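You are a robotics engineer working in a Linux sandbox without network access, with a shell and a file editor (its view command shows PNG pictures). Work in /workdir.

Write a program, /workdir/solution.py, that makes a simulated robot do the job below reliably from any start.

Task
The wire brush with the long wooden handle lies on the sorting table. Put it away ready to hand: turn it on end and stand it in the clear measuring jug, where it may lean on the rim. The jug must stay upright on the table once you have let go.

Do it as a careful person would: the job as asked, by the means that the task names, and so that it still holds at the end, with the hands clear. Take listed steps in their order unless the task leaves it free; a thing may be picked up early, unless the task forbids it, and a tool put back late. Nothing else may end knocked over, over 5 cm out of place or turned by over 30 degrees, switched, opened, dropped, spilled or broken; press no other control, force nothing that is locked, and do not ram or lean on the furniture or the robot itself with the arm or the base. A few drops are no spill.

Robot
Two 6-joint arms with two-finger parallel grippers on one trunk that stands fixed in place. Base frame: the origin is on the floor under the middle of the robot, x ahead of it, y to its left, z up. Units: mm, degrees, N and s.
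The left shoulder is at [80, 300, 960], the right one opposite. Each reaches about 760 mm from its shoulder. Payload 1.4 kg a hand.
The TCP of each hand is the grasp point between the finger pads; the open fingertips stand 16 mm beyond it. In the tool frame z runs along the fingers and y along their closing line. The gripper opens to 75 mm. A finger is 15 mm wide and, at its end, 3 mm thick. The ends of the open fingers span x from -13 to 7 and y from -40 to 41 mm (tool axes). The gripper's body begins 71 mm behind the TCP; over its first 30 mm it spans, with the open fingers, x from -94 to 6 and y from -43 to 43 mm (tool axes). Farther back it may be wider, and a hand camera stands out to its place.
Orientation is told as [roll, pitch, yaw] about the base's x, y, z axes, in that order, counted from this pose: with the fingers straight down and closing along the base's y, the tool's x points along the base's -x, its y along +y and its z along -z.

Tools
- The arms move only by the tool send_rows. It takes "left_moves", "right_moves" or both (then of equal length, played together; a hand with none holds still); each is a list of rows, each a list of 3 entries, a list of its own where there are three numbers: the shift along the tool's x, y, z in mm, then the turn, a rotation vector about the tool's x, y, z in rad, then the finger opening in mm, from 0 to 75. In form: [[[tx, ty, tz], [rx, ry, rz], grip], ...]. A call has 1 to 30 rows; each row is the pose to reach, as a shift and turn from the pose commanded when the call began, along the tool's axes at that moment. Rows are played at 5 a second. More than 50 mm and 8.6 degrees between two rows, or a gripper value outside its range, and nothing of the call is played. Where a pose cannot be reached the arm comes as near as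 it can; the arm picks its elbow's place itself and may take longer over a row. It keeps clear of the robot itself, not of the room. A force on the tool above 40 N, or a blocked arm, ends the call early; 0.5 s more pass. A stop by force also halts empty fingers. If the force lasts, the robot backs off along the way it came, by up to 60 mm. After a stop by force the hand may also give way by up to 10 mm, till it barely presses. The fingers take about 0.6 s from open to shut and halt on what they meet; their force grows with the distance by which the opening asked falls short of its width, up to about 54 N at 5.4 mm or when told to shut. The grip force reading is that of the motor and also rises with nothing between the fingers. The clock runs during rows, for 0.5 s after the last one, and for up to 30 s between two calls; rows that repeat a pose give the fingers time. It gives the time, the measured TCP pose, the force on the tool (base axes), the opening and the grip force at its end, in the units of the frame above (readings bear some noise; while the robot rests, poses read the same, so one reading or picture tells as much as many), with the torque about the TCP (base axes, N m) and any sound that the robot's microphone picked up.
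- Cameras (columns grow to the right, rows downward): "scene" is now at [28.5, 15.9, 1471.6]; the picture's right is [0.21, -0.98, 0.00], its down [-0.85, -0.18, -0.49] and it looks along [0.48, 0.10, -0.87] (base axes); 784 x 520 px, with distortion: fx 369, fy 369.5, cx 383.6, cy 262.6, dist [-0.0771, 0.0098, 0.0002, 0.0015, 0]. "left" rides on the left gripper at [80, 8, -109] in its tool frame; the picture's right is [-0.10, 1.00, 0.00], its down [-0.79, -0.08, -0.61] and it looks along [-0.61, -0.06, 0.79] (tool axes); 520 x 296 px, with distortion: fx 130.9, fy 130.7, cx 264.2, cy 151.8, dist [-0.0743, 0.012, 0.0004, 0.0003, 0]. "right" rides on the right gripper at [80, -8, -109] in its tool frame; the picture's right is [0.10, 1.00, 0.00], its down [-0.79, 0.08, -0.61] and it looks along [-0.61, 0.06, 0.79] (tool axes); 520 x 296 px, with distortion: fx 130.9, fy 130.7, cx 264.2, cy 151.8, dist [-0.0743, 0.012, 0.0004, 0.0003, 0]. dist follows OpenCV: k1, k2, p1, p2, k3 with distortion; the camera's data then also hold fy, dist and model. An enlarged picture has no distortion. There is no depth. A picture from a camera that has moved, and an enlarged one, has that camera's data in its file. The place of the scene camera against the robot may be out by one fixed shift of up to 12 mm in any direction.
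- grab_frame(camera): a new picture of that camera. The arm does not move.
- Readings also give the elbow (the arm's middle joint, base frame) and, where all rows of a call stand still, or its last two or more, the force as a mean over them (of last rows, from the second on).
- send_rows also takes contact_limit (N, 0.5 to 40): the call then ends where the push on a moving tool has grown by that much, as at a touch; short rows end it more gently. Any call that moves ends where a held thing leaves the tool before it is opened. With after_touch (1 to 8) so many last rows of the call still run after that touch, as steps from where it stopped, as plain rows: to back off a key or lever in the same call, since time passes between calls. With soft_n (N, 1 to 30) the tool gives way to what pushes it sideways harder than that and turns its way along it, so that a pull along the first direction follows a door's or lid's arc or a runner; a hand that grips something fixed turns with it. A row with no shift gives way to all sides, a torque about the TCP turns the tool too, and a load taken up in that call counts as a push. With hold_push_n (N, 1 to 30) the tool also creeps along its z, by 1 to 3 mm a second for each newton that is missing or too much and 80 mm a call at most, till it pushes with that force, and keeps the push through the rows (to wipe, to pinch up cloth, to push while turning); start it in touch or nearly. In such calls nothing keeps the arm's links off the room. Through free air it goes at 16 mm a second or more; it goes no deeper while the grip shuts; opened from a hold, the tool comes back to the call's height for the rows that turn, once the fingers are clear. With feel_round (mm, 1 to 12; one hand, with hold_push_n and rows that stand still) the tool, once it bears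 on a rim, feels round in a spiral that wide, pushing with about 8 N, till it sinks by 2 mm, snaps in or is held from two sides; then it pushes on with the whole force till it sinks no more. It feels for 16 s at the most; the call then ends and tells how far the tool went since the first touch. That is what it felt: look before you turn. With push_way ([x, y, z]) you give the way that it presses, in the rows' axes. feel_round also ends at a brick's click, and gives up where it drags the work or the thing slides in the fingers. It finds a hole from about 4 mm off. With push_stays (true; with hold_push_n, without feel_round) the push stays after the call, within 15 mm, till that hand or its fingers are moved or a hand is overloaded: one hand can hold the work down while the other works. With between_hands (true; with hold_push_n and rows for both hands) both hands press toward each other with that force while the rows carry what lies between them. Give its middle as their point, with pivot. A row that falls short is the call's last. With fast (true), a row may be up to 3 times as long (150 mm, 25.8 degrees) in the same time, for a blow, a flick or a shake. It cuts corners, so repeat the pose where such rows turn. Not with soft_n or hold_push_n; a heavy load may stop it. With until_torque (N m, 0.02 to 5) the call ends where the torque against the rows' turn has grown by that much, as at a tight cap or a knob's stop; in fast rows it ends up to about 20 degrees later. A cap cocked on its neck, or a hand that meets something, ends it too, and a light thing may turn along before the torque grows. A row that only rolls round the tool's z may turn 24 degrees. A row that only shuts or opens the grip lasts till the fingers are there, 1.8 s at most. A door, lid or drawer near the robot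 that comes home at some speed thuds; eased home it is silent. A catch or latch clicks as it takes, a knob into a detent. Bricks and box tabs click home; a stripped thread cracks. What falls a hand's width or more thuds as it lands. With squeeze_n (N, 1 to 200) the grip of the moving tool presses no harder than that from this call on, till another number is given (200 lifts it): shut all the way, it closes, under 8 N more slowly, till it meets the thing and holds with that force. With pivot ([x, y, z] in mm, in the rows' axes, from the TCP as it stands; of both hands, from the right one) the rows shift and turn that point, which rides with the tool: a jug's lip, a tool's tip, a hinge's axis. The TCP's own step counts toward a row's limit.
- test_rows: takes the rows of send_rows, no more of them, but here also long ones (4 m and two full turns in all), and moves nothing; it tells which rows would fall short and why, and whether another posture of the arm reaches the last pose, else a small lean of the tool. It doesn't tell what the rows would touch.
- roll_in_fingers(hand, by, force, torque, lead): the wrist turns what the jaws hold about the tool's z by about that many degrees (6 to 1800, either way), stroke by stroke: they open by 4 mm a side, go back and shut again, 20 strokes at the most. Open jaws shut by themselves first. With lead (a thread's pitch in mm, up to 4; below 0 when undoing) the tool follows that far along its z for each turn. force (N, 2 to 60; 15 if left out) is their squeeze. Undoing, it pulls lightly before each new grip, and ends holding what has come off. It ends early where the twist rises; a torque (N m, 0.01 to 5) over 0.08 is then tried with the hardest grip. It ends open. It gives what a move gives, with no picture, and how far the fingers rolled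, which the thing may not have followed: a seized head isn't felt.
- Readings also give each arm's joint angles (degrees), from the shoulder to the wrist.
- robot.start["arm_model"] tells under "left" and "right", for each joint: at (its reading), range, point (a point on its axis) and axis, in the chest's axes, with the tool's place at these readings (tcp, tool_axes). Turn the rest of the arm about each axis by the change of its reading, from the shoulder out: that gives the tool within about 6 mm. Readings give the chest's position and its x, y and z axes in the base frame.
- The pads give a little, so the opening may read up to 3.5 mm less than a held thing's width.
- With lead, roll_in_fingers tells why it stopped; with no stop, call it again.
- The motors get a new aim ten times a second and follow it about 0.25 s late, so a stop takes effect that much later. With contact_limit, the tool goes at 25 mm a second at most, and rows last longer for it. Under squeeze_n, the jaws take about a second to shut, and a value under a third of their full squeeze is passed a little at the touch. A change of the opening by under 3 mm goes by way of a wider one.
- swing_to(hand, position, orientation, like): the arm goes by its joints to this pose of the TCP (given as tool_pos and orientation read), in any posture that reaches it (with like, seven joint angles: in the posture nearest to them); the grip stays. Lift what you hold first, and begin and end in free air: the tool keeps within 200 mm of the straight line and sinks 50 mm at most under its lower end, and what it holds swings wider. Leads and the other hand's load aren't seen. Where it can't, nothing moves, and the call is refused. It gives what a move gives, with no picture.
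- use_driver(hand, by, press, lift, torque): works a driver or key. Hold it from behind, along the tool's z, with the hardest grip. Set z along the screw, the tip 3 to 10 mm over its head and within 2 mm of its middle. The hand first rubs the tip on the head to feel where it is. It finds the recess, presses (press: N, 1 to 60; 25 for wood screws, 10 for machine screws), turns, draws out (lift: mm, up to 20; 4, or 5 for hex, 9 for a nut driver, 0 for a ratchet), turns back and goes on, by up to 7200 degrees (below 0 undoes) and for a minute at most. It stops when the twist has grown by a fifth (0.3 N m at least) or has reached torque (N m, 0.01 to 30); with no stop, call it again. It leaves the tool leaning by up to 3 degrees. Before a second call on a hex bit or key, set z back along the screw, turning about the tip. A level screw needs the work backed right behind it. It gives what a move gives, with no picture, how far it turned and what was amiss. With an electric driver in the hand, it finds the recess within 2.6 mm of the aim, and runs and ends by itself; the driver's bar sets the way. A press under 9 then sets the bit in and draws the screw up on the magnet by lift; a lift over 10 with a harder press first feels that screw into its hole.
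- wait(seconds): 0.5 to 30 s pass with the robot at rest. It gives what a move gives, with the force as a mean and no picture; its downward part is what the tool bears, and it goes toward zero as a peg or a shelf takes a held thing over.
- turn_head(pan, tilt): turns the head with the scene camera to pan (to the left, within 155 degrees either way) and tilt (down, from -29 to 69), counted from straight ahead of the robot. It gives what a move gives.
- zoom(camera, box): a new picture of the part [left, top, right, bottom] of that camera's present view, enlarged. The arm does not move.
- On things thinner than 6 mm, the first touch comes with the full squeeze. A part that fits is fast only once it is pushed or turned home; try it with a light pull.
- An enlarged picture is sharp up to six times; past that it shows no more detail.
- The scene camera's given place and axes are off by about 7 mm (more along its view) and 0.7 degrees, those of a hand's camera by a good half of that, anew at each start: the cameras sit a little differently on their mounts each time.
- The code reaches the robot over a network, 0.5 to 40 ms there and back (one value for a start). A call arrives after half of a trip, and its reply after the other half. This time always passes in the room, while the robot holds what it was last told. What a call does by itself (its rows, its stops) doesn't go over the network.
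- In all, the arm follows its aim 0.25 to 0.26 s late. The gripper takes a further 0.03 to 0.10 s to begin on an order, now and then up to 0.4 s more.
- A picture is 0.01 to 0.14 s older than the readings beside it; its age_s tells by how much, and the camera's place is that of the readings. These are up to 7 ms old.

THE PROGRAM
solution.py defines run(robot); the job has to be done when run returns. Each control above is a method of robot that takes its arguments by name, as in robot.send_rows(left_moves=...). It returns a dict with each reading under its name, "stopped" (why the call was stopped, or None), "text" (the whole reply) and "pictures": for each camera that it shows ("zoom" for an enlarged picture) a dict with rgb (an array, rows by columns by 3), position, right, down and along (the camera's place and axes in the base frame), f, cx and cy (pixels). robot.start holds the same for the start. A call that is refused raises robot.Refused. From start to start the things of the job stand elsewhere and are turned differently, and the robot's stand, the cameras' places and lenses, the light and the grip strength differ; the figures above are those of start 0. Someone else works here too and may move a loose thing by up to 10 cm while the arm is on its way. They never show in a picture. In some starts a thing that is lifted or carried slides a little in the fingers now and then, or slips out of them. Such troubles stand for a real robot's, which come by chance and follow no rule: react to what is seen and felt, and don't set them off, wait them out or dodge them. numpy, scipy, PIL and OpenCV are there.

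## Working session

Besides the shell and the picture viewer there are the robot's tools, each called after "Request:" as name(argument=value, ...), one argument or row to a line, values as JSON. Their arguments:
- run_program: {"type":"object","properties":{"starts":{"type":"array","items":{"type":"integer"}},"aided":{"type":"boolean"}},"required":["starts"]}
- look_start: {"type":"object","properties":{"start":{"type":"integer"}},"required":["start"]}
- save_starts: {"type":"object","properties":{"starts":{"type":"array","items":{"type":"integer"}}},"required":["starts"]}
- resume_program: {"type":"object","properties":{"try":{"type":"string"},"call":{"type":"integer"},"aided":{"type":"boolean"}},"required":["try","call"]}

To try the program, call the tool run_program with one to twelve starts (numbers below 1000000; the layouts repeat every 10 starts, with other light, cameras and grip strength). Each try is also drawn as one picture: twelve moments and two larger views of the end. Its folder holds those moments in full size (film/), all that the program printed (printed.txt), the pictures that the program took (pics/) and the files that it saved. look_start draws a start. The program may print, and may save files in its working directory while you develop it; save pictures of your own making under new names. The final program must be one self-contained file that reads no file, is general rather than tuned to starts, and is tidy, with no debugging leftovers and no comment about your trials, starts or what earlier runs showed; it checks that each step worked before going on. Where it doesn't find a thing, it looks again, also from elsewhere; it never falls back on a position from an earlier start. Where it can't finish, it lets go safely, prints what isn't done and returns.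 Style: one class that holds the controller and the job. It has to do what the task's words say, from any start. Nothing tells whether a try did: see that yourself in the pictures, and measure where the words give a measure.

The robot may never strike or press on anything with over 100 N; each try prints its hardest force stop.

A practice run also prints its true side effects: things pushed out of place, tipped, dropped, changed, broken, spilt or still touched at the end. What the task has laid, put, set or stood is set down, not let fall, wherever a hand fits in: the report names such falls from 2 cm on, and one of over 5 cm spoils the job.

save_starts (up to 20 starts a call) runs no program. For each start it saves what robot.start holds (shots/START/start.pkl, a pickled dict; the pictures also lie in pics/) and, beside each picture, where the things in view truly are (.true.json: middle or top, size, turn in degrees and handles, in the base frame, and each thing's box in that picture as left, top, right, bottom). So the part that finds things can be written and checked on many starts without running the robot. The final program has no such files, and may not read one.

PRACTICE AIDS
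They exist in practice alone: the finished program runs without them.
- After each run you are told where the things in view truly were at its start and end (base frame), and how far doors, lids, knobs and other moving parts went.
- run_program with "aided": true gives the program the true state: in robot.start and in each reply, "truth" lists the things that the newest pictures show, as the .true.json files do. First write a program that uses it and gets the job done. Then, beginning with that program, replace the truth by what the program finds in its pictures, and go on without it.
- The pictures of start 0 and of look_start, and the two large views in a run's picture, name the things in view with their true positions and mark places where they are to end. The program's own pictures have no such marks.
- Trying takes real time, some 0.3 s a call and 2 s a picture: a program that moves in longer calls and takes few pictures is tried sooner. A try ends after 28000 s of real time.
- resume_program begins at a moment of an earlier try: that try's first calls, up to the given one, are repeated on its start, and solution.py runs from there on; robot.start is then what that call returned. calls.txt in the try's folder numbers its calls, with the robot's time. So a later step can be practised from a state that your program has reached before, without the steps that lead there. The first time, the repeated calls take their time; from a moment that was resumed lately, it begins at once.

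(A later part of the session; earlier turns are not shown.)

Request:
run_program(
  starts=[20,21,22,23,24,25,26,27,28,29,11,17],
  aided=true,
)

```text
start 20: the program ran to its end; ended at 11 s after 9 calls; force stops 0; side effects: none; picture: runs/004_start20/film.png
truly, at the start (base frame, mm): wire brush middle [711.0, -139.0, 740.0], turned -5.0 degrees; measuring jug middle [493.0, -4.0, 792.0], turned 86.0 degrees; buckle middle [419.0, 491.0, 744.0], turned -90.0 degrees; buckle middle [490.0, 486.0, 745.0], turned 72.0 degrees; buckle middle [383.0, 525.0, 751.0], turned -37.0 degrees; buckle middle [447.0, 525.0, 754.0], turned -46.0 degrees; buckle middle [323.0, 531.0, 740.0], turned -49.0 degrees; buckle middle [529.0, 524.0, 745.0], turned 98.0 degrees; buckle middle [355.0, 566.0, 762.0], turned 111.0 degrees; buckle middle [570.0, 494.0, 739.0], turned 106.0 degrees; buckle middle [492.0, 553.0, 752.0], turned 17.0 degrees; buckle middle [419.0, 613.0, 775.0], turned 80.0 degrees; buckle middle [598.0, 528.0, 745.0], turned 173.0 degrees; buckle middle [322.0, 604.0, 757.0], turned 17.0 degrees; buckle middle [548.0, 570.0, 746.0], turned 158.0 degrees; buckle middle [472.0, 609.0, 769.0], turned -75.0 degrees
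truly, at the end (base frame, mm): wire brush middle [711.0, -139.0, 740.0], turned -5.0 degrees; measuring jug middle [493.0, -4.0, 792.0], turned 86.0 degrees; buckle middle [419.0, 491.0, 744.0], turned -90.0 degrees

start 21: the program ran to its end; ended at 11 s after 9 calls; force stops 0; side effects: none; picture: runs/004_start21/film.png
truly, at the start (base frame, mm): wire brush middle [555.0, -162.0, 740.0], turned 51.0 degrees; measuring jug middle [442.0, -48.0, 792.0], turned -36.0 degrees; buckle middle [419.0, 421.0, 744.0], turned -90.0 degrees; buckle middle [383.0, 454.0, 751.0], turned -37.0 degrees; buckle middle [490.0, 415.0, 745.0], turned 72.0 degrees; buckle middle [447.0, 454.0, 754.0], turned -46.0 degrees; buckle middle [323.0, 460.0, 740.0], turned -49.0 degrees; buckle middle [355.0, 495.0, 762.0], turned 111.0 degrees; buckle middle [492.0, 482.0, 752.0], turned 17.0 degrees; buckle middle [529.0, 453.0, 745.0], turned 98.0 degrees; buckle middle [422.0, 512.0, 746.0], turned 57.0 degrees; buckle middle [570.0, 423.0, 739.0], turned 106.0 degrees; buckle middle [419.0, 542.0, 775.0], turned 80.0 degrees; buckle middle [322.0, 534.0, 757.0], turned 17.0 degrees; buckle middle [362.0, 549.0, 773.0], turned 43.0 degrees; buckle middle [472.0, 538.0, 769.0], turned -75.0 degrees
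truly, at the end (base frame, mm): wire brush middle [555.0, -162.0, 740.0], turned 51.0 degrees; measuring jug middle [442.0, -48.0, 792.0], turned -36.0 degrees; buckle middle [419.0, 421.0, 744.0], turned -90.0 degrees; buckle middle [383.0, 454.0, 751.0], turned -37.0 degrees; buckle middle [447.0, 454.0, 754.0], turned -46.0 degrees

start 22: the program ran to its end; ended at 11 s after 9 calls; force stops 0; side effects: none; picture: runs/004_start22/film.png
truly, at the start (base frame, mm): wire brush middle [613.0, -255.0, 740.0], turned 58.0 degrees; measuring jug middle [372.0, -33.0, 792.0], turned -167.0 degrees; buckle middle [419.0, 421.0, 744.0], turned -90.0 degrees; buckle middle [383.0, 454.0, 751.0], turned -37.0 degrees; buckle middle [490.0, 415.0, 745.0], turned 72.0 degrees; buckle middle [447.0, 454.0, 754.0], turned -46.0 degrees; buckle middle [323.0, 460.0, 740.0], turned -49.0 degrees; buckle middle [355.0, 495.0, 762.0], turned 111.0 degrees; buckle middle [492.0, 482.0, 752.0], turned 17.0 degrees; buckle middle [529.0, 453.0, 745.0], turned 98.0 degrees; buckle middle [422.0, 512.0, 746.0], turned 57.0 degrees; buckle middle [570.0, 423.0, 739.0], turned 106.0 degrees; buckle middle [419.0, 542.0, 775.0], turned 80.0 degrees; buckle middle [322.0, 534.0, 757.0], turned 17.0 degrees; buckle middle [362.0, 549.0, 773.0], turned 43.0 degrees; buckle middle [472.0, 538.0, 769.0], turned -75.0 degrees
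truly, at the end (base frame, mm): wire brush middle [613.0, -255.0, 740.0], turned 58.0 degrees; measuring jug middle [372.0, -33.0, 792.0], turned -167.0 degrees; buckle middle [419.0, 421.0, 744.0], turned -90.0 degrees; buckle middle [383.0, 454.0, 751.0], turned -37.0 degrees; buckle middle [447.0, 454.0, 754.0], turned -46.0 degrees; buckle middle [490.0, 415.0, 745.0], turned 72.0 degrees; buckle middle [355.0, 495.0, 762.0], turned 111.0 degrees

start 23: the program ran to its end; ended at 11 s after 9 calls; force stops 0; side effects: none; picture: runs/004_start23/film.png
truly, at the start (base frame, mm): wire brush middle [471.0, -171.0, 740.0], turned -41.0 degrees; measuring jug middle [348.0, 105.0, 792.0], turned 114.0 degrees; buckle middle [419.0, 486.0, 745.0], turned 72.0 degrees; buckle middle [348.0, 491.0, 744.0], turned -90.0 degrees; buckle middle [376.0, 525.0, 754.0], turned -46.0 degrees; buckle middle [499.0, 494.0, 739.0], turned 106.0 degrees; buckle middle [458.0, 524.0, 745.0], turned 98.0 degrees; buckle middle [313.0, 525.0, 751.0], turned -37.0 degrees; buckle middle [421.0, 553.0, 752.0], turned 17.0 degrees; buckle middle [527.0, 528.0, 745.0], turned 173.0 degrees; buckle middle [252.0, 531.0, 740.0], turned -49.0 degrees; buckle middle [477.0, 570.0, 746.0], turned 158.0 degrees; buckle middle [284.0, 566.0, 762.0], turned 111.0 degrees; buckle middle [401.0, 609.0, 769.0], turned -75.0 degrees; buckle middle [458.0, 598.0, 755.0], turned -111.0 degrees; buckle middle [348.0, 613.0, 775.0], turned 80.0 degrees
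truly, at the end (base frame, mm): wire brush middle [471.0, -171.0, 740.0], turned -41.0 degrees; measuring jug middle [348.0, 105.0, 792.0], turned 114.0 degrees

start 24: the program ran to its end; ended at 11 s after 9 calls; force stops 0; side effects: none; picture: runs/004_start24/film.png
truly, at the start (base frame, mm): wire brush middle [610.0, -91.0, 740.0], turned -138.0 degrees; measuring jug middle [441.0, 99.0, 792.0], turned 121.0 degrees; buckle middle [419.0, 491.0, 744.0], turned -90.0 degrees; buckle middle [490.0, 486.0, 745.0], turned 72.0 degrees; buckle middle [383.0, 525.0, 751.0], turned -37.0 degrees; buckle middle [447.0, 525.0, 754.0], turned -46.0 degrees; buckle middle [323.0, 531.0, 740.0], turned -49.0 degrees; buckle middle [529.0, 524.0, 745.0], turned 98.0 degrees; buckle middle [355.0, 566.0, 762.0], turned 111.0 degrees; buckle middle [570.0, 494.0, 739.0], turned 106.0 degrees; buckle middle [492.0, 553.0, 752.0], turned 17.0 degrees; buckle middle [352.0, 591.0, 736.0], turned 53.0 degrees; buckle middle [419.0, 613.0, 775.0], turned 80.0 degrees; buckle middle [598.0, 528.0, 745.0], turned 173.0 degrees; buckle middle [322.0, 604.0, 757.0], turned 17.0 degrees; buckle middle [548.0, 570.0, 746.0], turned 158.0 degrees
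truly, at the end (base frame, mm): wire brush middle [610.0, -91.0, 740.0], turned -138.0 degrees; measuring jug middle [441.0, 99.0, 792.0], turned 121.0 degrees; buckle middle [419.0, 491.0, 744.0], turned -90.0 degrees

start 25: the program ran to its end; ended at 11 s after 9 calls; force stops 0; side effects: none; picture: runs/004_start25/film.png
truly, at the start (base frame, mm): wire brush middle [660.0, -163.0, 740.0], turned -2.0 degrees; measuring jug middle [432.0, 10.0, 792.0], turned 161.0 degrees; buckle middle [419.0, 491.0, 744.0], turned -90.0 degrees; buckle middle [490.0, 486.0, 745.0], turned 72.0 degrees; buckle middle [383.0, 525.0, 751.0], turned -37.0 degrees; buckle middle [447.0, 525.0, 754.0], turned -46.0 degrees; buckle middle [323.0, 531.0, 740.0], turned -49.0 degrees; buckle middle [529.0, 524.0, 745.0], turned 98.0 degrees; buckle middle [355.0, 566.0, 762.0], turned 111.0 degrees; buckle middle [570.0, 494.0, 739.0], turned 106.0 degrees; buckle middle [492.0, 553.0, 752.0], turned 17.0 degrees; buckle middle [419.0, 613.0, 775.0], turned 80.0 degrees; buckle middle [598.0, 528.0, 745.0], turned 173.0 degrees; buckle middle [548.0, 570.0, 746.0], turned 158.0 degrees; buckle middle [322.0, 604.0, 757.0], turned 17.0 degrees; buckle middle [472.0, 609.0, 769.0], turned -75.0 degrees
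truly, at the end (base frame, mm): wire brush middle [660.0, -163.0, 740.0], turned -2.0 degrees; measuring jug middle [432.0, 10.0, 792.0], turned 161.0 degrees; buckle middle [419.0, 491.0, 744.0], turned -90.0 degrees; buckle middle [490.0, 486.0, 745.0], turned 72.0 degrees; buckle middle [447.0, 525.0, 754.0], turned -46.0 degrees; buckle middle [383.0, 525.0, 751.0], turned -37.0 degrees

start 26: the program ran to its end; ended at 11 s after 9 calls; force stops 0; side effects: none; picture: runs/004_start26/film.png
truly, at the start (base frame, mm): wire brush middle [571.0, -167.0, 740.0], turned -162.0 degrees; measuring jug middle [564.0, 152.0, 792.0], turned 42.0 degrees
truly, at the end (base frame, mm): wire brush middle [571.0, -167.0, 740.0], turned -162.0 degrees; measuring jug middle [564.0, 152.0, 792.0], turned 42.0 degrees

start 27: the program ran to its end; ended at 11 s after 9 calls; force stops 0; side effects: none; picture: runs/004_start27/film.png
truly, at the start (base frame, mm): wire brush middle [604.0, 14.0, 740.0], turned 150.0 degrees; measuring jug middle [503.0, -71.0, 792.0], turned 133.0 degrees; buckle middle [419.0, 562.0, 744.0], turned -90.0 degrees; buckle middle [490.0, 556.0, 745.0], turned 72.0 degrees; buckle middle [383.0, 596.0, 751.0], turned -37.0 degrees; buckle middle [447.0, 595.0, 754.0], turned -46.0 degrees; buckle middle [323.0, 601.0, 740.0], turned -49.0 degrees; buckle middle [570.0, 564.0, 739.0], turned 106.0 degrees; buckle middle [529.0, 595.0, 745.0], turned 98.0 degrees; buckle middle [492.0, 624.0, 752.0], turned 17.0 degrees; buckle middle [355.0, 637.0, 762.0], turned 111.0 degrees; buckle middle [598.0, 598.0, 745.0], turned 173.0 degrees; buckle middle [548.0, 640.0, 746.0], turned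 158.0 degrees; buckle middle [419.0, 684.0, 775.0], turned 80.0 degrees; buckle middle [322.0, 675.0, 757.0], turned 17.0 degrees; buckle middle [472.0, 679.0, 769.0], turned -75.0 degrees
truly, at the end (base frame, mm): wire brush middle [604.0, 14.0, 740.0], turned 150.0 degrees; measuring jug middle [503.0, -71.0, 792.0], turned 133.0 degrees

start 28: the program ran to its end; ended at 11 s after 9 calls; force stops 0; side effects: none; picture: runs/004_start28/film.png
truly, at the start (base frame, mm): wire brush middle [536.0, -183.0, 740.0], turned 92.0 degrees; measuring jug middle [525.0, 168.0, 792.0], turned -142.0 degrees
truly, at the end (base frame, mm): wire brush middle [536.0, -183.0, 740.0], turned 92.0 degrees; measuring jug middle [525.0, 168.0, 792.0], turned -142.0 degrees

start 29: the program ran to its end; ended at 11 s after 9 calls; force stops 0; side effects: none; picture: runs/004_start29/film.png
truly, at the start (base frame, mm): wire brush middle [646.0, -1.0, 740.0], turned 150.0 degrees; measuring jug middle [511.0, -87.0, 792.0], turned -71.0 degrees; buckle middle [384.0, 527.0, 744.0], turned -90.0 degrees; buckle middle [455.0, 521.0, 745.0], turned 72.0 degrees; buckle middle [411.0, 560.0, 754.0], turned -46.0 degrees; buckle middle [348.0, 560.0, 751.0], turned -37.0 degrees; buckle middle [534.0, 529.0, 739.0], turned 106.0 degrees; buckle middle [494.0, 559.0, 745.0], turned 98.0 degrees; buckle middle [456.0, 588.0, 752.0], turned 17.0 degrees; buckle middle [287.0, 566.0, 740.0], turned -49.0 degrees; buckle middle [320.0, 601.0, 762.0], turned 111.0 degrees; buckle middle [562.0, 563.0, 745.0], turned 173.0 degrees; buckle middle [512.0, 605.0, 746.0], turned 158.0 degrees; buckle middle [437.0, 644.0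, 769.0], turned -75.0 degrees; buckle middle [383.0, 648.0, 775.0], turned 80.0 degrees; buckle middle [317.0, 626.0, 736.0], turned 53.0 degrees
truly, at the end (base frame, mm): wire brush middle [646.0, -1.0, 740.0], turned 150.0 degrees; measuring jug middle [511.0, -87.0, 792.0], turned -71.0 degrees

start 11: the program ran to its end; ended at 11 s after 9 calls; force stops 0; side effects: none; picture: runs/004_start11/film.png
truly, at the start (base frame, mm): wire brush middle [555.0, -162.0, 740.0], turned 51.0 degrees; measuring jug middle [442.0, -48.0, 792.0], turned -36.0 degrees; buckle middle [419.0, 421.0, 744.0], turned -90.0 degrees; buckle middle [383.0, 454.0, 751.0], turned -37.0 degrees; buckle middle [490.0, 415.0, 745.0], turned 72.0 degrees; buckle middle [447.0, 454.0, 754.0], turned -46.0 degrees; buckle middle [323.0, 460.0, 740.0], turned -49.0 degrees; buckle middle [355.0, 495.0, 762.0], turned 111.0 degrees; buckle middle [492.0, 482.0, 752.0], turned 17.0 degrees; buckle middle [529.0, 453.0, 745.0], turned 98.0 degrees; buckle middle [422.0, 512.0, 746.0], turned 57.0 degrees; buckle middle [570.0, 423.0, 739.0], turned 106.0 degrees; buckle middle [419.0, 542.0, 775.0], turned 80.0 degrees; buckle middle [322.0, 534.0, 757.0], turned 17.0 degrees; buckle middle [362.0, 549.0, 773.0], turned 43.0 degrees; buckle middle [472.0, 538.0, 769.0], turned -75.0 degrees
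truly, at the end (base frame, mm): wire brush middle [555.0, -162.0, 740.0], turned 51.0 degrees; measuring jug middle [442.0, -48.0, 792.0], turned -36.0 degrees; buckle middle [419.0, 421.0, 744.0], turned -90.0 degrees; buckle middle [383.0, 454.0, 751.0], turned -37.0 degrees; buckle middle [447.0, 454.0, 754.0], turned -46.0 degrees

start 17: the program ran to its end; ended at 11 s after 9 calls; force stops 0; side effects: none; picture: runs/004_start17/film.png
truly, at the start (base frame, mm): wire brush middle [604.0, 14.0, 740.0], turned 150.0 degrees; measuring jug middle [503.0, -71.0, 792.0], turned 133.0 degrees; buckle middle [419.0, 562.0, 744.0], turned -90.0 degrees; buckle middle [490.0, 556.0, 745.0], turned 72.0 degrees; buckle middle [383.0, 596.0, 751.0], turned -37.0 degrees; buckle middle [447.0, 595.0, 754.0], turned -46.0 degrees; buckle middle [323.0, 601.0, 740.0], turned -49.0 degrees; buckle middle [570.0, 564.0, 739.0], turned 106.0 degrees; buckle middle [529.0, 595.0, 745.0], turned 98.0 degrees; buckle middle [492.0, 624.0, 752.0], turned 17.0 degrees; buckle middle [355.0, 637.0, 762.0], turned 111.0 degrees; buckle middle [598.0, 598.0, 745.0], turned 173.0 degrees; buckle middle [548.0, 640.0, 746.0], turned 158.0 degrees; buckle middle [419.0, 684.0, 775.0], turned 80.0 degrees; buckle middle [322.0, 675.0, 757.0], turned 17.0 degrees; buckle middle [472.0, 679.0, 769.0], turned -75.0 degrees
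truly, at the end (base frame, mm): wire brush middle [604.0, 14.0, 740.0], turned 150.0 degrees; measuring jug middle [503.0, -71.0, 792.0], turned 133.0 degrees
```

```bash
cd /workdir
cat > dev/v2.py <<'E'
import pickle,numpy as np,cv2,glob
from PIL import Image
rows=[]
for s in (21,26,17):
    d=pickle.load(open(f'runs/004_start{s}/survey.pkl','rb'))
    im=d['scene']['rgb']; L=np.log(cv2.GaussianBlur(im.astype(np.float32),(0,0),0.8)+4)
    a=L[...,0]-L[...,2]; b=L[...,1]-(L[...,0]+L[...,2])/2
    g=lambda x,lo,hi: np.repeat((np.clip((x-lo)/(hi-lo),0,1)*255).astype(np.uint8)[...,None],3,2)
    rows.append(np.hstack([im[60:460,40:740],g(a,0,1)[60:460,180:610],g(b,-.15,.1)[60:460,180:610]]))
Image.fromarray(np.vstack(rows)).save('dev/v.png')
E
python3 dev/v2.py
```

```text
(no output)
```

View /workdir/dev/v.png

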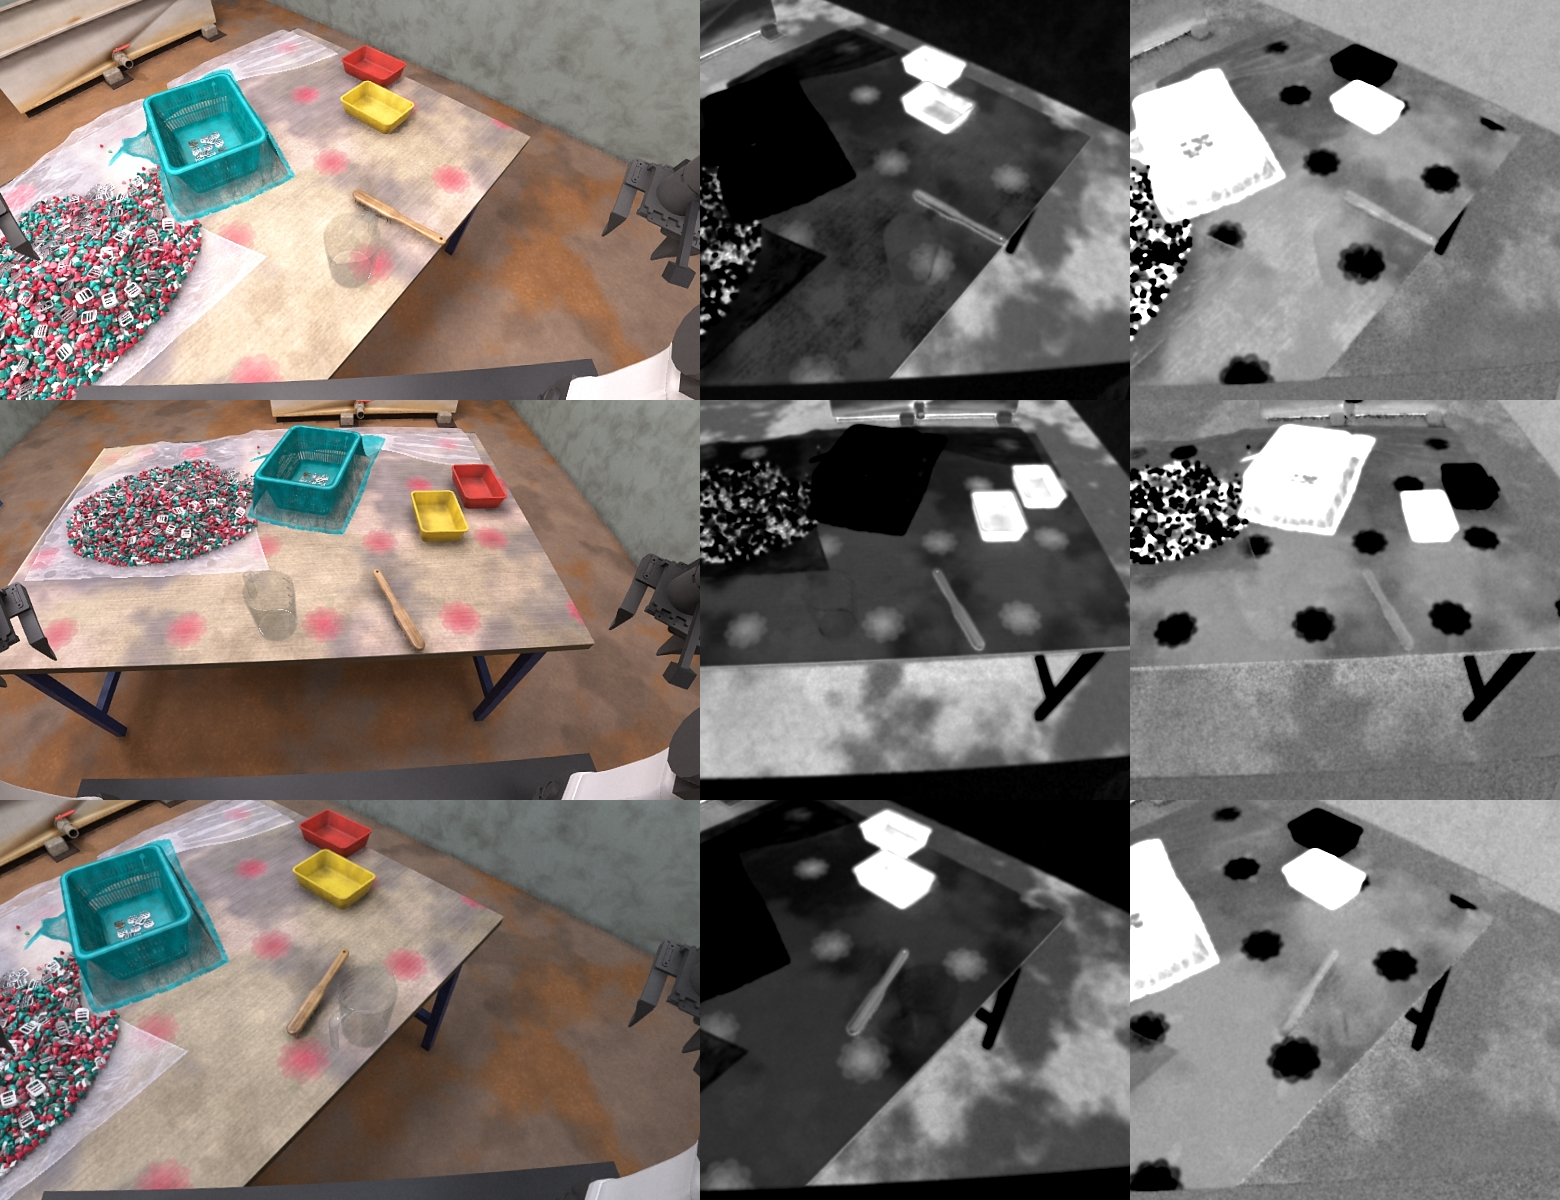

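```bash
cd /workdir; cat > dev/v3.py <<'E'
import pickle,numpy as np,cv2,glob
from PIL import Image
def proj(c,P):
    d=P-c['position']; z=d@c['along']
    return np.stack([c['cx']+c['f']*(d@c['right'])/z, c['cy']+c['f']*(d@c['down'])/z],-1)
def rect(c,o,ex,ey,hx,hy,sc):
    X,Y=np.meshgrid(np.arange(-hx*sc,hx*sc)/sc,-np.arange(-hy*sc,hy*sc)/sc)
    uv=proj(c,o+X[...,None]*ex+Y[...,None]*ey).astype(np.float32)
    im=cv2.remap(c['rgb'],uv[...,0],uv[...,1],cv2.INTER_CUBIC)
    for x in range(-hx//10*10,hx,10):
        for y in range(-hy//10*10,hy,10):
            cv2.circle(im,(int((x+hx)*sc),int((hy-y)*sc)),2 if x%50==0 and y%50==0 else 1,(0,0,255),-1)
    return im
def fr(t):
    a=np.radians(t['yaw']); return np.array([np.cos(a),np.sin(a),0]),np.array([-np.sin(a),np.cos(a),0])
if __name__=='__main__':
    rows=[]
    for s in (26,23):
        d=pickle.load(open(f'runs/004_start{s}/survey.pkl','rb')); t=d['truth']['wire brush']
        rows.append(rect(d['brush'],np.array([*t['centre'][:2],753]),*fr(t),160,30,4.8))
    L={e['tag']:e for e in pickle.load(open(f'runs/003_start1/log.pkl','rb'))}
    e=L['above2']; t=e['truth']['wire brush']; ex,ey=fr(t)
    rows.append(rect(e['zoom'],np.array(t['centre']),np.array([0,0,-1.]),np.array([0,1.,0]),160,35,4.8))
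    r=[]
    for s,z in((23,865),(23,721),(20,None)):
        d=pickle.load(open(f'runs/004_start{s}/survey.pkl','rb')); t=d['truth']['measuring jug']; ex,ey=fr(t)
        o=np.array([*t['centre'][:2],z or 790])-14*ex
        r.append(rect(d['jug'],o,ex,ey if z else np.array([0,0,1.]),(80 if z==865 else 65) if z else 111,90,3))
    rows.append(np.hstack(r))
    Image.fromarray(np.vstack(rows)).save('dev/v.png')
E
python3 dev/v3.py
```

```text
(no output)
```

View /workdir/dev/v.png

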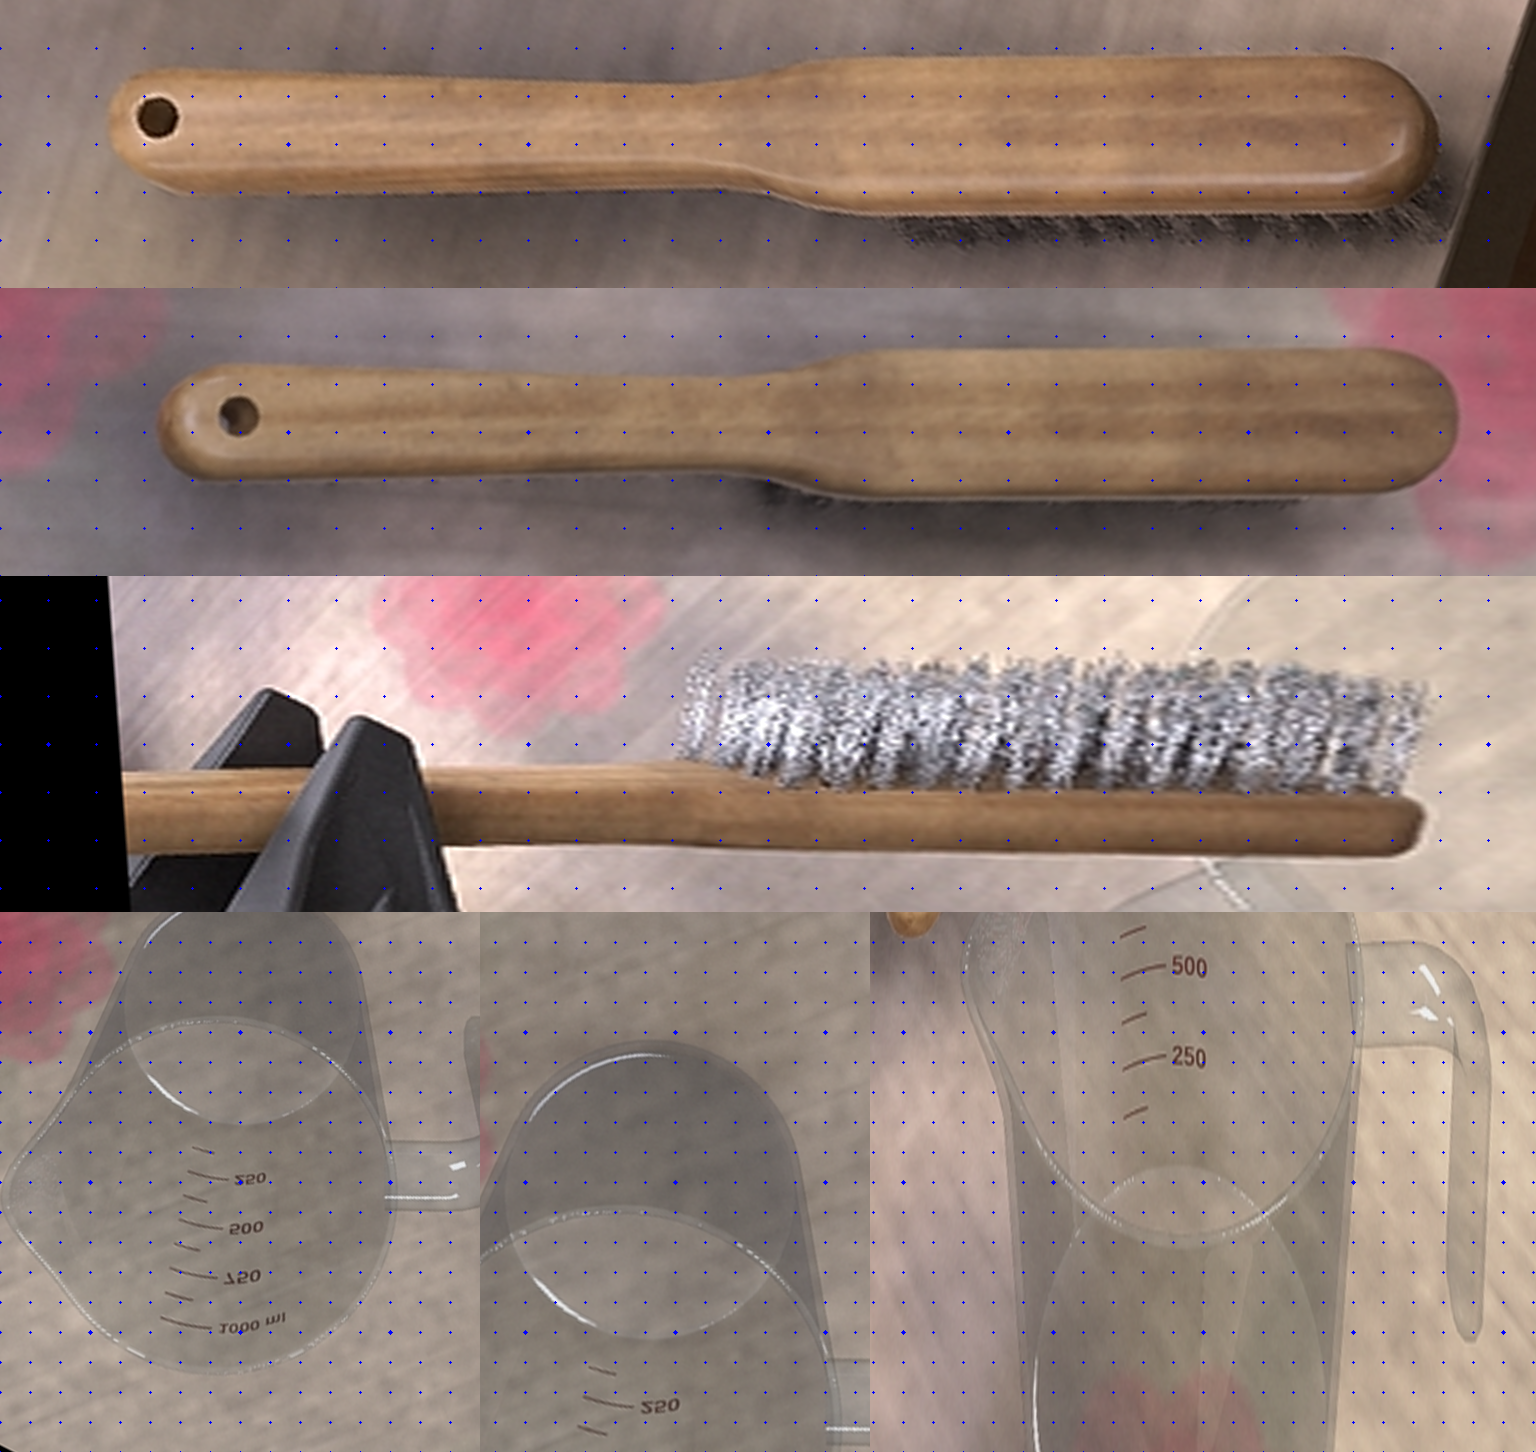

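```bash
cd /workdir
cat > dev/vis.py <<'E'
import cv2
import numpy as np
from scipy.spatial.transform import Rotation

TABLE = 720.0
UP = np.array([0.0, 0.0, 1.0])
JUG_HEIGHT, JUG_RIM, JUG_BASE = 145.0, 60.0, 51.0
HEAD_BOX = np.array([[0.0, -15.0, -7.0], [131.0, 15.0, 7.0]])
BRISTLE_BOX = np.array([[13.0, -12.0, -33.0], [121.0, 12.0, -7.5]])

def unit(v):
    return v / np.maximum(np.linalg.norm(v, axis=-1, keepdims=True), 1e-9)

def vec(x, y, z):
    return np.stack(np.broadcast_arrays(x, y, z), -1).astype(float)

def pose(shift=(0, 0, 0), turn=(0, 0, 0)):
    shift, turn = np.broadcast_arrays(np.asarray(shift, float), np.radians(turn))
    out = np.tile(np.eye(4), shift.shape[:-1] + (1, 1))
    out[..., :3, :3] = Rotation.from_rotvec(turn.reshape(-1, 3).copy()).as_matrix().reshape(turn.shape + (3,))
    out[..., :3, 3] = shift
    return out

def carry(frames, points):
    return points @ np.swapaxes(frames[..., :3, :3], -1, -2) + frames[..., None, :3, 3]

def seen_from(frames, point):
    return (point - frames[..., None, :3, 3]) @ frames[..., :3, :3]

def project(cam, points):
    rel = points - cam["position"]
    depth = np.maximum(rel @ cam["along"], 1.0)
    x, y = rel @ cam["right"] / depth, rel @ cam["down"] / depth
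    if "dist" in cam:
        k1, k2, p1, p2, k3 = cam["dist"]
        r2 = x * x + y * y
        gain = 1 + r2 * (k1 + r2 * (k2 + r2 * k3)) + 2 * p1 * y + 2 * p2 * x
        x, y = x * gain + p2 * r2, y * gain + p1 * r2
    return np.stack([cam["cx"] + cam["f"] * x, cam["cy"] + cam.get("fy", cam["f"]) * y], -1)

def sample(cam, layers, points):
    pixels = np.clip(project(cam, points), -9, 9999).astype(np.float32)
    return cv2.remap(layers, pixels, None, cv2.INTER_LINEAR, borderValue=(np.nan,) * 4)

def prepare(cam):
    rgb = cam["rgb"].astype(np.float32)
    red, green, blue = cv2.split(np.log(cv2.GaussianBlur(rgb, (0, 0), 1.0) + 6))
    tint = green - (red + blue) / 2
    light = (red + green + blue) / 3
    wood = red - blue + 2 * np.minimum(tint, 0) - 4 * np.maximum(tint - 0.08, 0)
    plain = (light > np.median(light)) & (np.abs(tint) < 0.06)
    wood = np.maximum(wood - np.median(wood[plain]), -0.08)
    grey = np.log(rgb.mean(2) + 12)
    grain = cv2.GaussianBlur(np.abs(grey - cv2.medianBlur(grey, 5)), (0, 0), 2.0)
    grain = np.tanh(np.maximum(grain / np.median(grain[plain]) - 1.5, 0) / 1.5)
    return dict(cam, layers=cv2.merge([light, wood, grain]))

def crosses(box, points, rays):
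    ends = (box[:, None, None] - points) / (rays + 1e-9)
    return np.maximum(ends.min(0).max(-1), 0) < ends.max(0).min(-1)

def brush_match(view, frames, probe):
    eye = seen_from(frames, view["position"])
    x = np.linspace(-116, 116, 18)
    spine = vec(np.r_[x, x, [-121] * 4, [118] * 4], 0, 0)
    swing = np.radians(np.r_[[0] * 18, [180] * 18, -40, -75, -105, -140, 40, 75, 105, 140])[:, None]
    half = np.interp(spine[:, :1], [-115, -9, 16], [12, 10, 15])
    rays = unit(eye - spine)
    across = unit(np.cross(rays, [1.0, 0, 0]))
    normal = across * np.cos(swing) + np.cross(across, rays) * np.sin(swing)
    edge = spine + (half - 4.5) * unit(normal * [1, 1, 0]) + 2.5 * np.sign(normal) * UP + 4.5 * normal
    inside = edge - min(probe, 6) * normal
    inner = sample(view, view["layers"], carry(frames, inside))
    outer = sample(view, view["layers"], carry(frames, edge + probe * normal))
    step = inner - outer
    wooden = np.clip(inner[..., 1] / 0.12, 0, 1)
    match = wooden * (np.tanh(np.maximum(step[..., 1], 0) / 0.2) + np.tanh(np.hypot(step[..., 1] / 0.25, step[..., 0] / 0.5))) / 2
    match = np.where(crosses(BRISTLE_BOX, inside, rays), 0.6 * inner[..., 2] * (1 - wooden), match)
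    tufts = vec(np.linspace(22, 112, 5)[:, None, None], [[-7], [7]], [-16, -27]).reshape(-1, 3)
    found = sample(view, view["layers"], carry(frames, tufts))
    wiry = found[..., 2] * np.clip(1.5 - found[..., 1] / 0.12, 0, 1) - 0.4
    wiry = wiry * ~crosses(HEAD_BOX, tufts, unit(eye - tufts))
    return np.nan_to_num(match, nan=0.35).mean(-1) + 0.25 * np.nan_to_num(wiry).mean(-1), np.isfinite(match).mean(-1)

def jug_match(view, frames, probe, round_only=False):
    eye = seen_from(frames, view["position"])
    angle = np.radians(np.arange(0, 360, 15 if round_only else 7.5))
    ring = vec(np.cos(angle), np.sin(angle), 0)
    spout = 0 if round_only else 12 * np.exp(-((angle[:, None] - np.pi) / 0.33) ** 2)
    rim, base = (JUG_RIM - 0.5 + spout) * ring + JUG_HEIGHT * UP, JUG_BASE * ring[::2] + 2 * UP
    edges, darker = [], []
    for loop, wall in ((rim, -UP), (base, UP)):
        normal = unit(np.cross(np.roll(loop, 1, 0) - np.roll(loop, -1, 0), eye - loop))
        edges.append(loop + 0 * eye)
        darker.append(normal * np.sign(normal @ wall)[..., None])
    height = np.linspace(0.1, 0.9, 5 if round_only else 10)[:, None]
    flare = (JUG_BASE + (JUG_RIM - 1 - JUG_BASE) * eye[..., 2] / JUG_HEIGHT) / np.hypot(eye[..., 0], eye[..., 1])
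    for way in (1, -1):
        bearing = np.arctan2(eye[..., 1], eye[..., 0]) + way * np.arccos(np.minimum(flare, 1))
        outward = vec(np.cos(bearing), np.sin(bearing), 0)
        edges.append(outward * (JUG_BASE + (JUG_RIM - 1 - JUG_BASE) * height) + JUG_HEIGHT * height * UP)
        darker.append(-outward + 0 * height)
        if not round_only:
            normal = way * unit(np.cross(np.gradient(JUG_HANDLE, axis=0), eye - JUG_HANDLE))
            edges.append(JUG_HANDLE + 3.5 * normal + 7 * np.sign(normal) * [0, 1, 0])
            darker.append(-normal)
    edges, darker = np.concatenate(edges, 1), np.concatenate(darker, 1)
    step = sample(view, view["layers"], carry(frames, edges - probe * darker)) - sample(view, view["layers"], carry(frames, edges + probe * darker))
    match = np.tanh(step[..., 0] / 0.06) / (1 + (step[..., 0] / 0.4) ** 4)
    return np.nan_to_num(match, nan=0.1).mean(-1), np.isfinite(match).mean(-1), edges

JUG_HANDLE = vec([68, 76, 84, 92, 96, 97, 97, 96, 95, 94], 0, [128, 128, 127, 121, 110, 97, 84, 71, 58, 45])

def climb(score, start, spread, rng, probes=(6, 5, 4, 3, 3, 2.5, 2, 2, 2), count=300):
    mean, cov = np.array(start, float), np.diag(np.square(spread, dtype=float))
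    floor = cov * 1e-3
    best = mean
    for probe in probes:
        trials = np.vstack([best, mean, rng.multivariate_normal(mean, cov, count)])
        scores = score(trials, probe)
        order = np.argsort(-scores)[:count // 10]
        elite = trials[order]
        cov = (elite - mean).T @ (elite - mean) / len(elite) + floor
        best, mean = elite[0], elite.mean(0)
    return best, scores[order[0]]
E
cat > dev/t_jug.py <<'E'
import sys; sys.path.insert(0,'dev')
from vis import *
import pickle,glob,time,json
from PIL import Image
np.set_printoptions(precision=2,suppress=True,linewidth=170)
rng=np.random.default_rng(0)
fr=lambda p: pose(vec(p[...,0],p[...,1],TABLE),vec(0,0,p[...,2]))
def coarse(v):
    X,Y=np.meshgrid(np.arange(220,860,5.),np.arange(-480,480,5.))
    P=vec(X,Y,0).reshape(-1,3)
    s=jug_match(v,fr(P),4,True)[0]; out=[]
    for k in range(3):
        i=s.argmax(); out.append((P[i],s[i])); s[np.linalg.norm(P-P[i],axis=1)<40]=-1
    return out
ims=[]
for f in sorted(glob.glob('runs/004*/survey.pkl')):
    d=pickle.load(open(f,'rb')); t=d['truth']['measuring jug']; a=np.radians(t['yaw']); jc=np.array(t['centre'][:2])-14*np.array([np.cos(a),np.sin(a)])
    t0=time.time(); o=[]
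    for k in('scene','wide'):
        c=coarse(prepare(d[k])); o.append(' '.join(f'{np.linalg.norm(p[:2]-jc):.0f}:{s:.2f}' for p,s in c))
    v=prepare(d['jug'])
    p,s=climb(lambda P,pr: jug_match(v,fr(P),pr,True)[0],c[0][0],[5,5,0],rng,(4,3,2.5),100)
    P=p+vec(0,0,np.arange(0,360,3)); sy=jug_match(v,fr(P),2.5)[0]
    p,s=climb(lambda P,pr: jug_match(v,fr(P),pr)[0],P[sy.argmax()],[2,2,4],rng,(2.5,2,2),100)
    print(f[9:16],o,p[:2]-jc,f'{(p[2]-t["yaw"]+180)%360-180:.0f} s {s:.2f} yawgain {sy.max()-np.median(sy):.2f} {time.time()-t0:.1f}s')
    im=d['jug']['rgb'].copy()
    for u in project(v,carry(fr(p[None]),jug_match(v,fr(p[None]),2)[2]))[0]: cv2.circle(im,tuple(np.round(u).astype(int)),1,(0,0,255),-1)
    ims.append(im[50:470,190:580])
Image.fromarray(np.vstack([np.hstack(ims[i:i+4]) for i in(0,4)])).save('dev/v.png')
E
python3 dev/t_jug.py
```

```text
start11 ['9:0.50 399:0.38 487:0.37', '9:0.51 481:0.38 429:0.37'] [11.61 -1.29] 1 s 0.58 yawgain 0.09 0.7s
start17 ['22:0.49 524:0.37 519:0.32', '22:0.51 529:0.35 139:0.33'] [22.65  5.24] 1 s 0.61 yawgain 0.12 0.6s
start20 ['3:0.53 404:0.44 395:0.36', '7:0.57 486:0.33 142:0.32'] [-1.28 -8.42] -146 s 0.61 yawgain 0.12 0.7s
start21 ['11:0.51 422:0.45 385:0.40', '16:0.52 413:0.46 396:0.39'] [-14.12  -2.06] -25 s 0.52 yawgain 0.10 0.6s
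start22 ['1:0.61 468:0.44 446:0.39', '1:0.61 451:0.41 446:0.37'] [-2.29  0.18] -1 s 0.68 yawgain 0.17 0.6s
start23 ['7:0.65 458:0.47 448:0.37', '10:0.63 458:0.42 334:0.36'] [ 4.8  -5.06] -8 s 0.66 yawgain 0.14 0.6s
start24 ['18:0.61 340:0.42 308:0.39', '18:0.55 388:0.37 305:0.37'] [12.3 -7.7] -5 s 0.64 yawgain 0.09 0.7s
start25 ['14:0.52 395:0.40 358:0.39', '14:0.50 240:0.35 423:0.33'] [  7.33 -14.73] -0 s 0.62 yawgain 0.13 0.5s
start26 ['3:0.63 413:0.41 311:0.37', '3:0.62 506:0.42 139:0.35'] [-3.96 -0.83] -1 s 0.67 yawgain 0.11 0.6s
start27 ['15:0.53 514:0.37 509:0.34', '15:0.50 514:0.33 565:0.32'] [ 8.81 -9.09] -87 s 0.51 yawgain 0.11 0.7s
start28 ['19:0.64 619:0.43 513:0.36', '16:0.59 618:0.44 506:0.43'] [12.95 12.1 ] -0 s 0.71 yawgain 0.14 0.6s
start29 ['352:0.52 6:0.50 516:0.37', '6:0.52 335:0.46 156:0.36'] [-2.59 -8.57] -42 s 0.56 yawgain 0.13 0.6s
```

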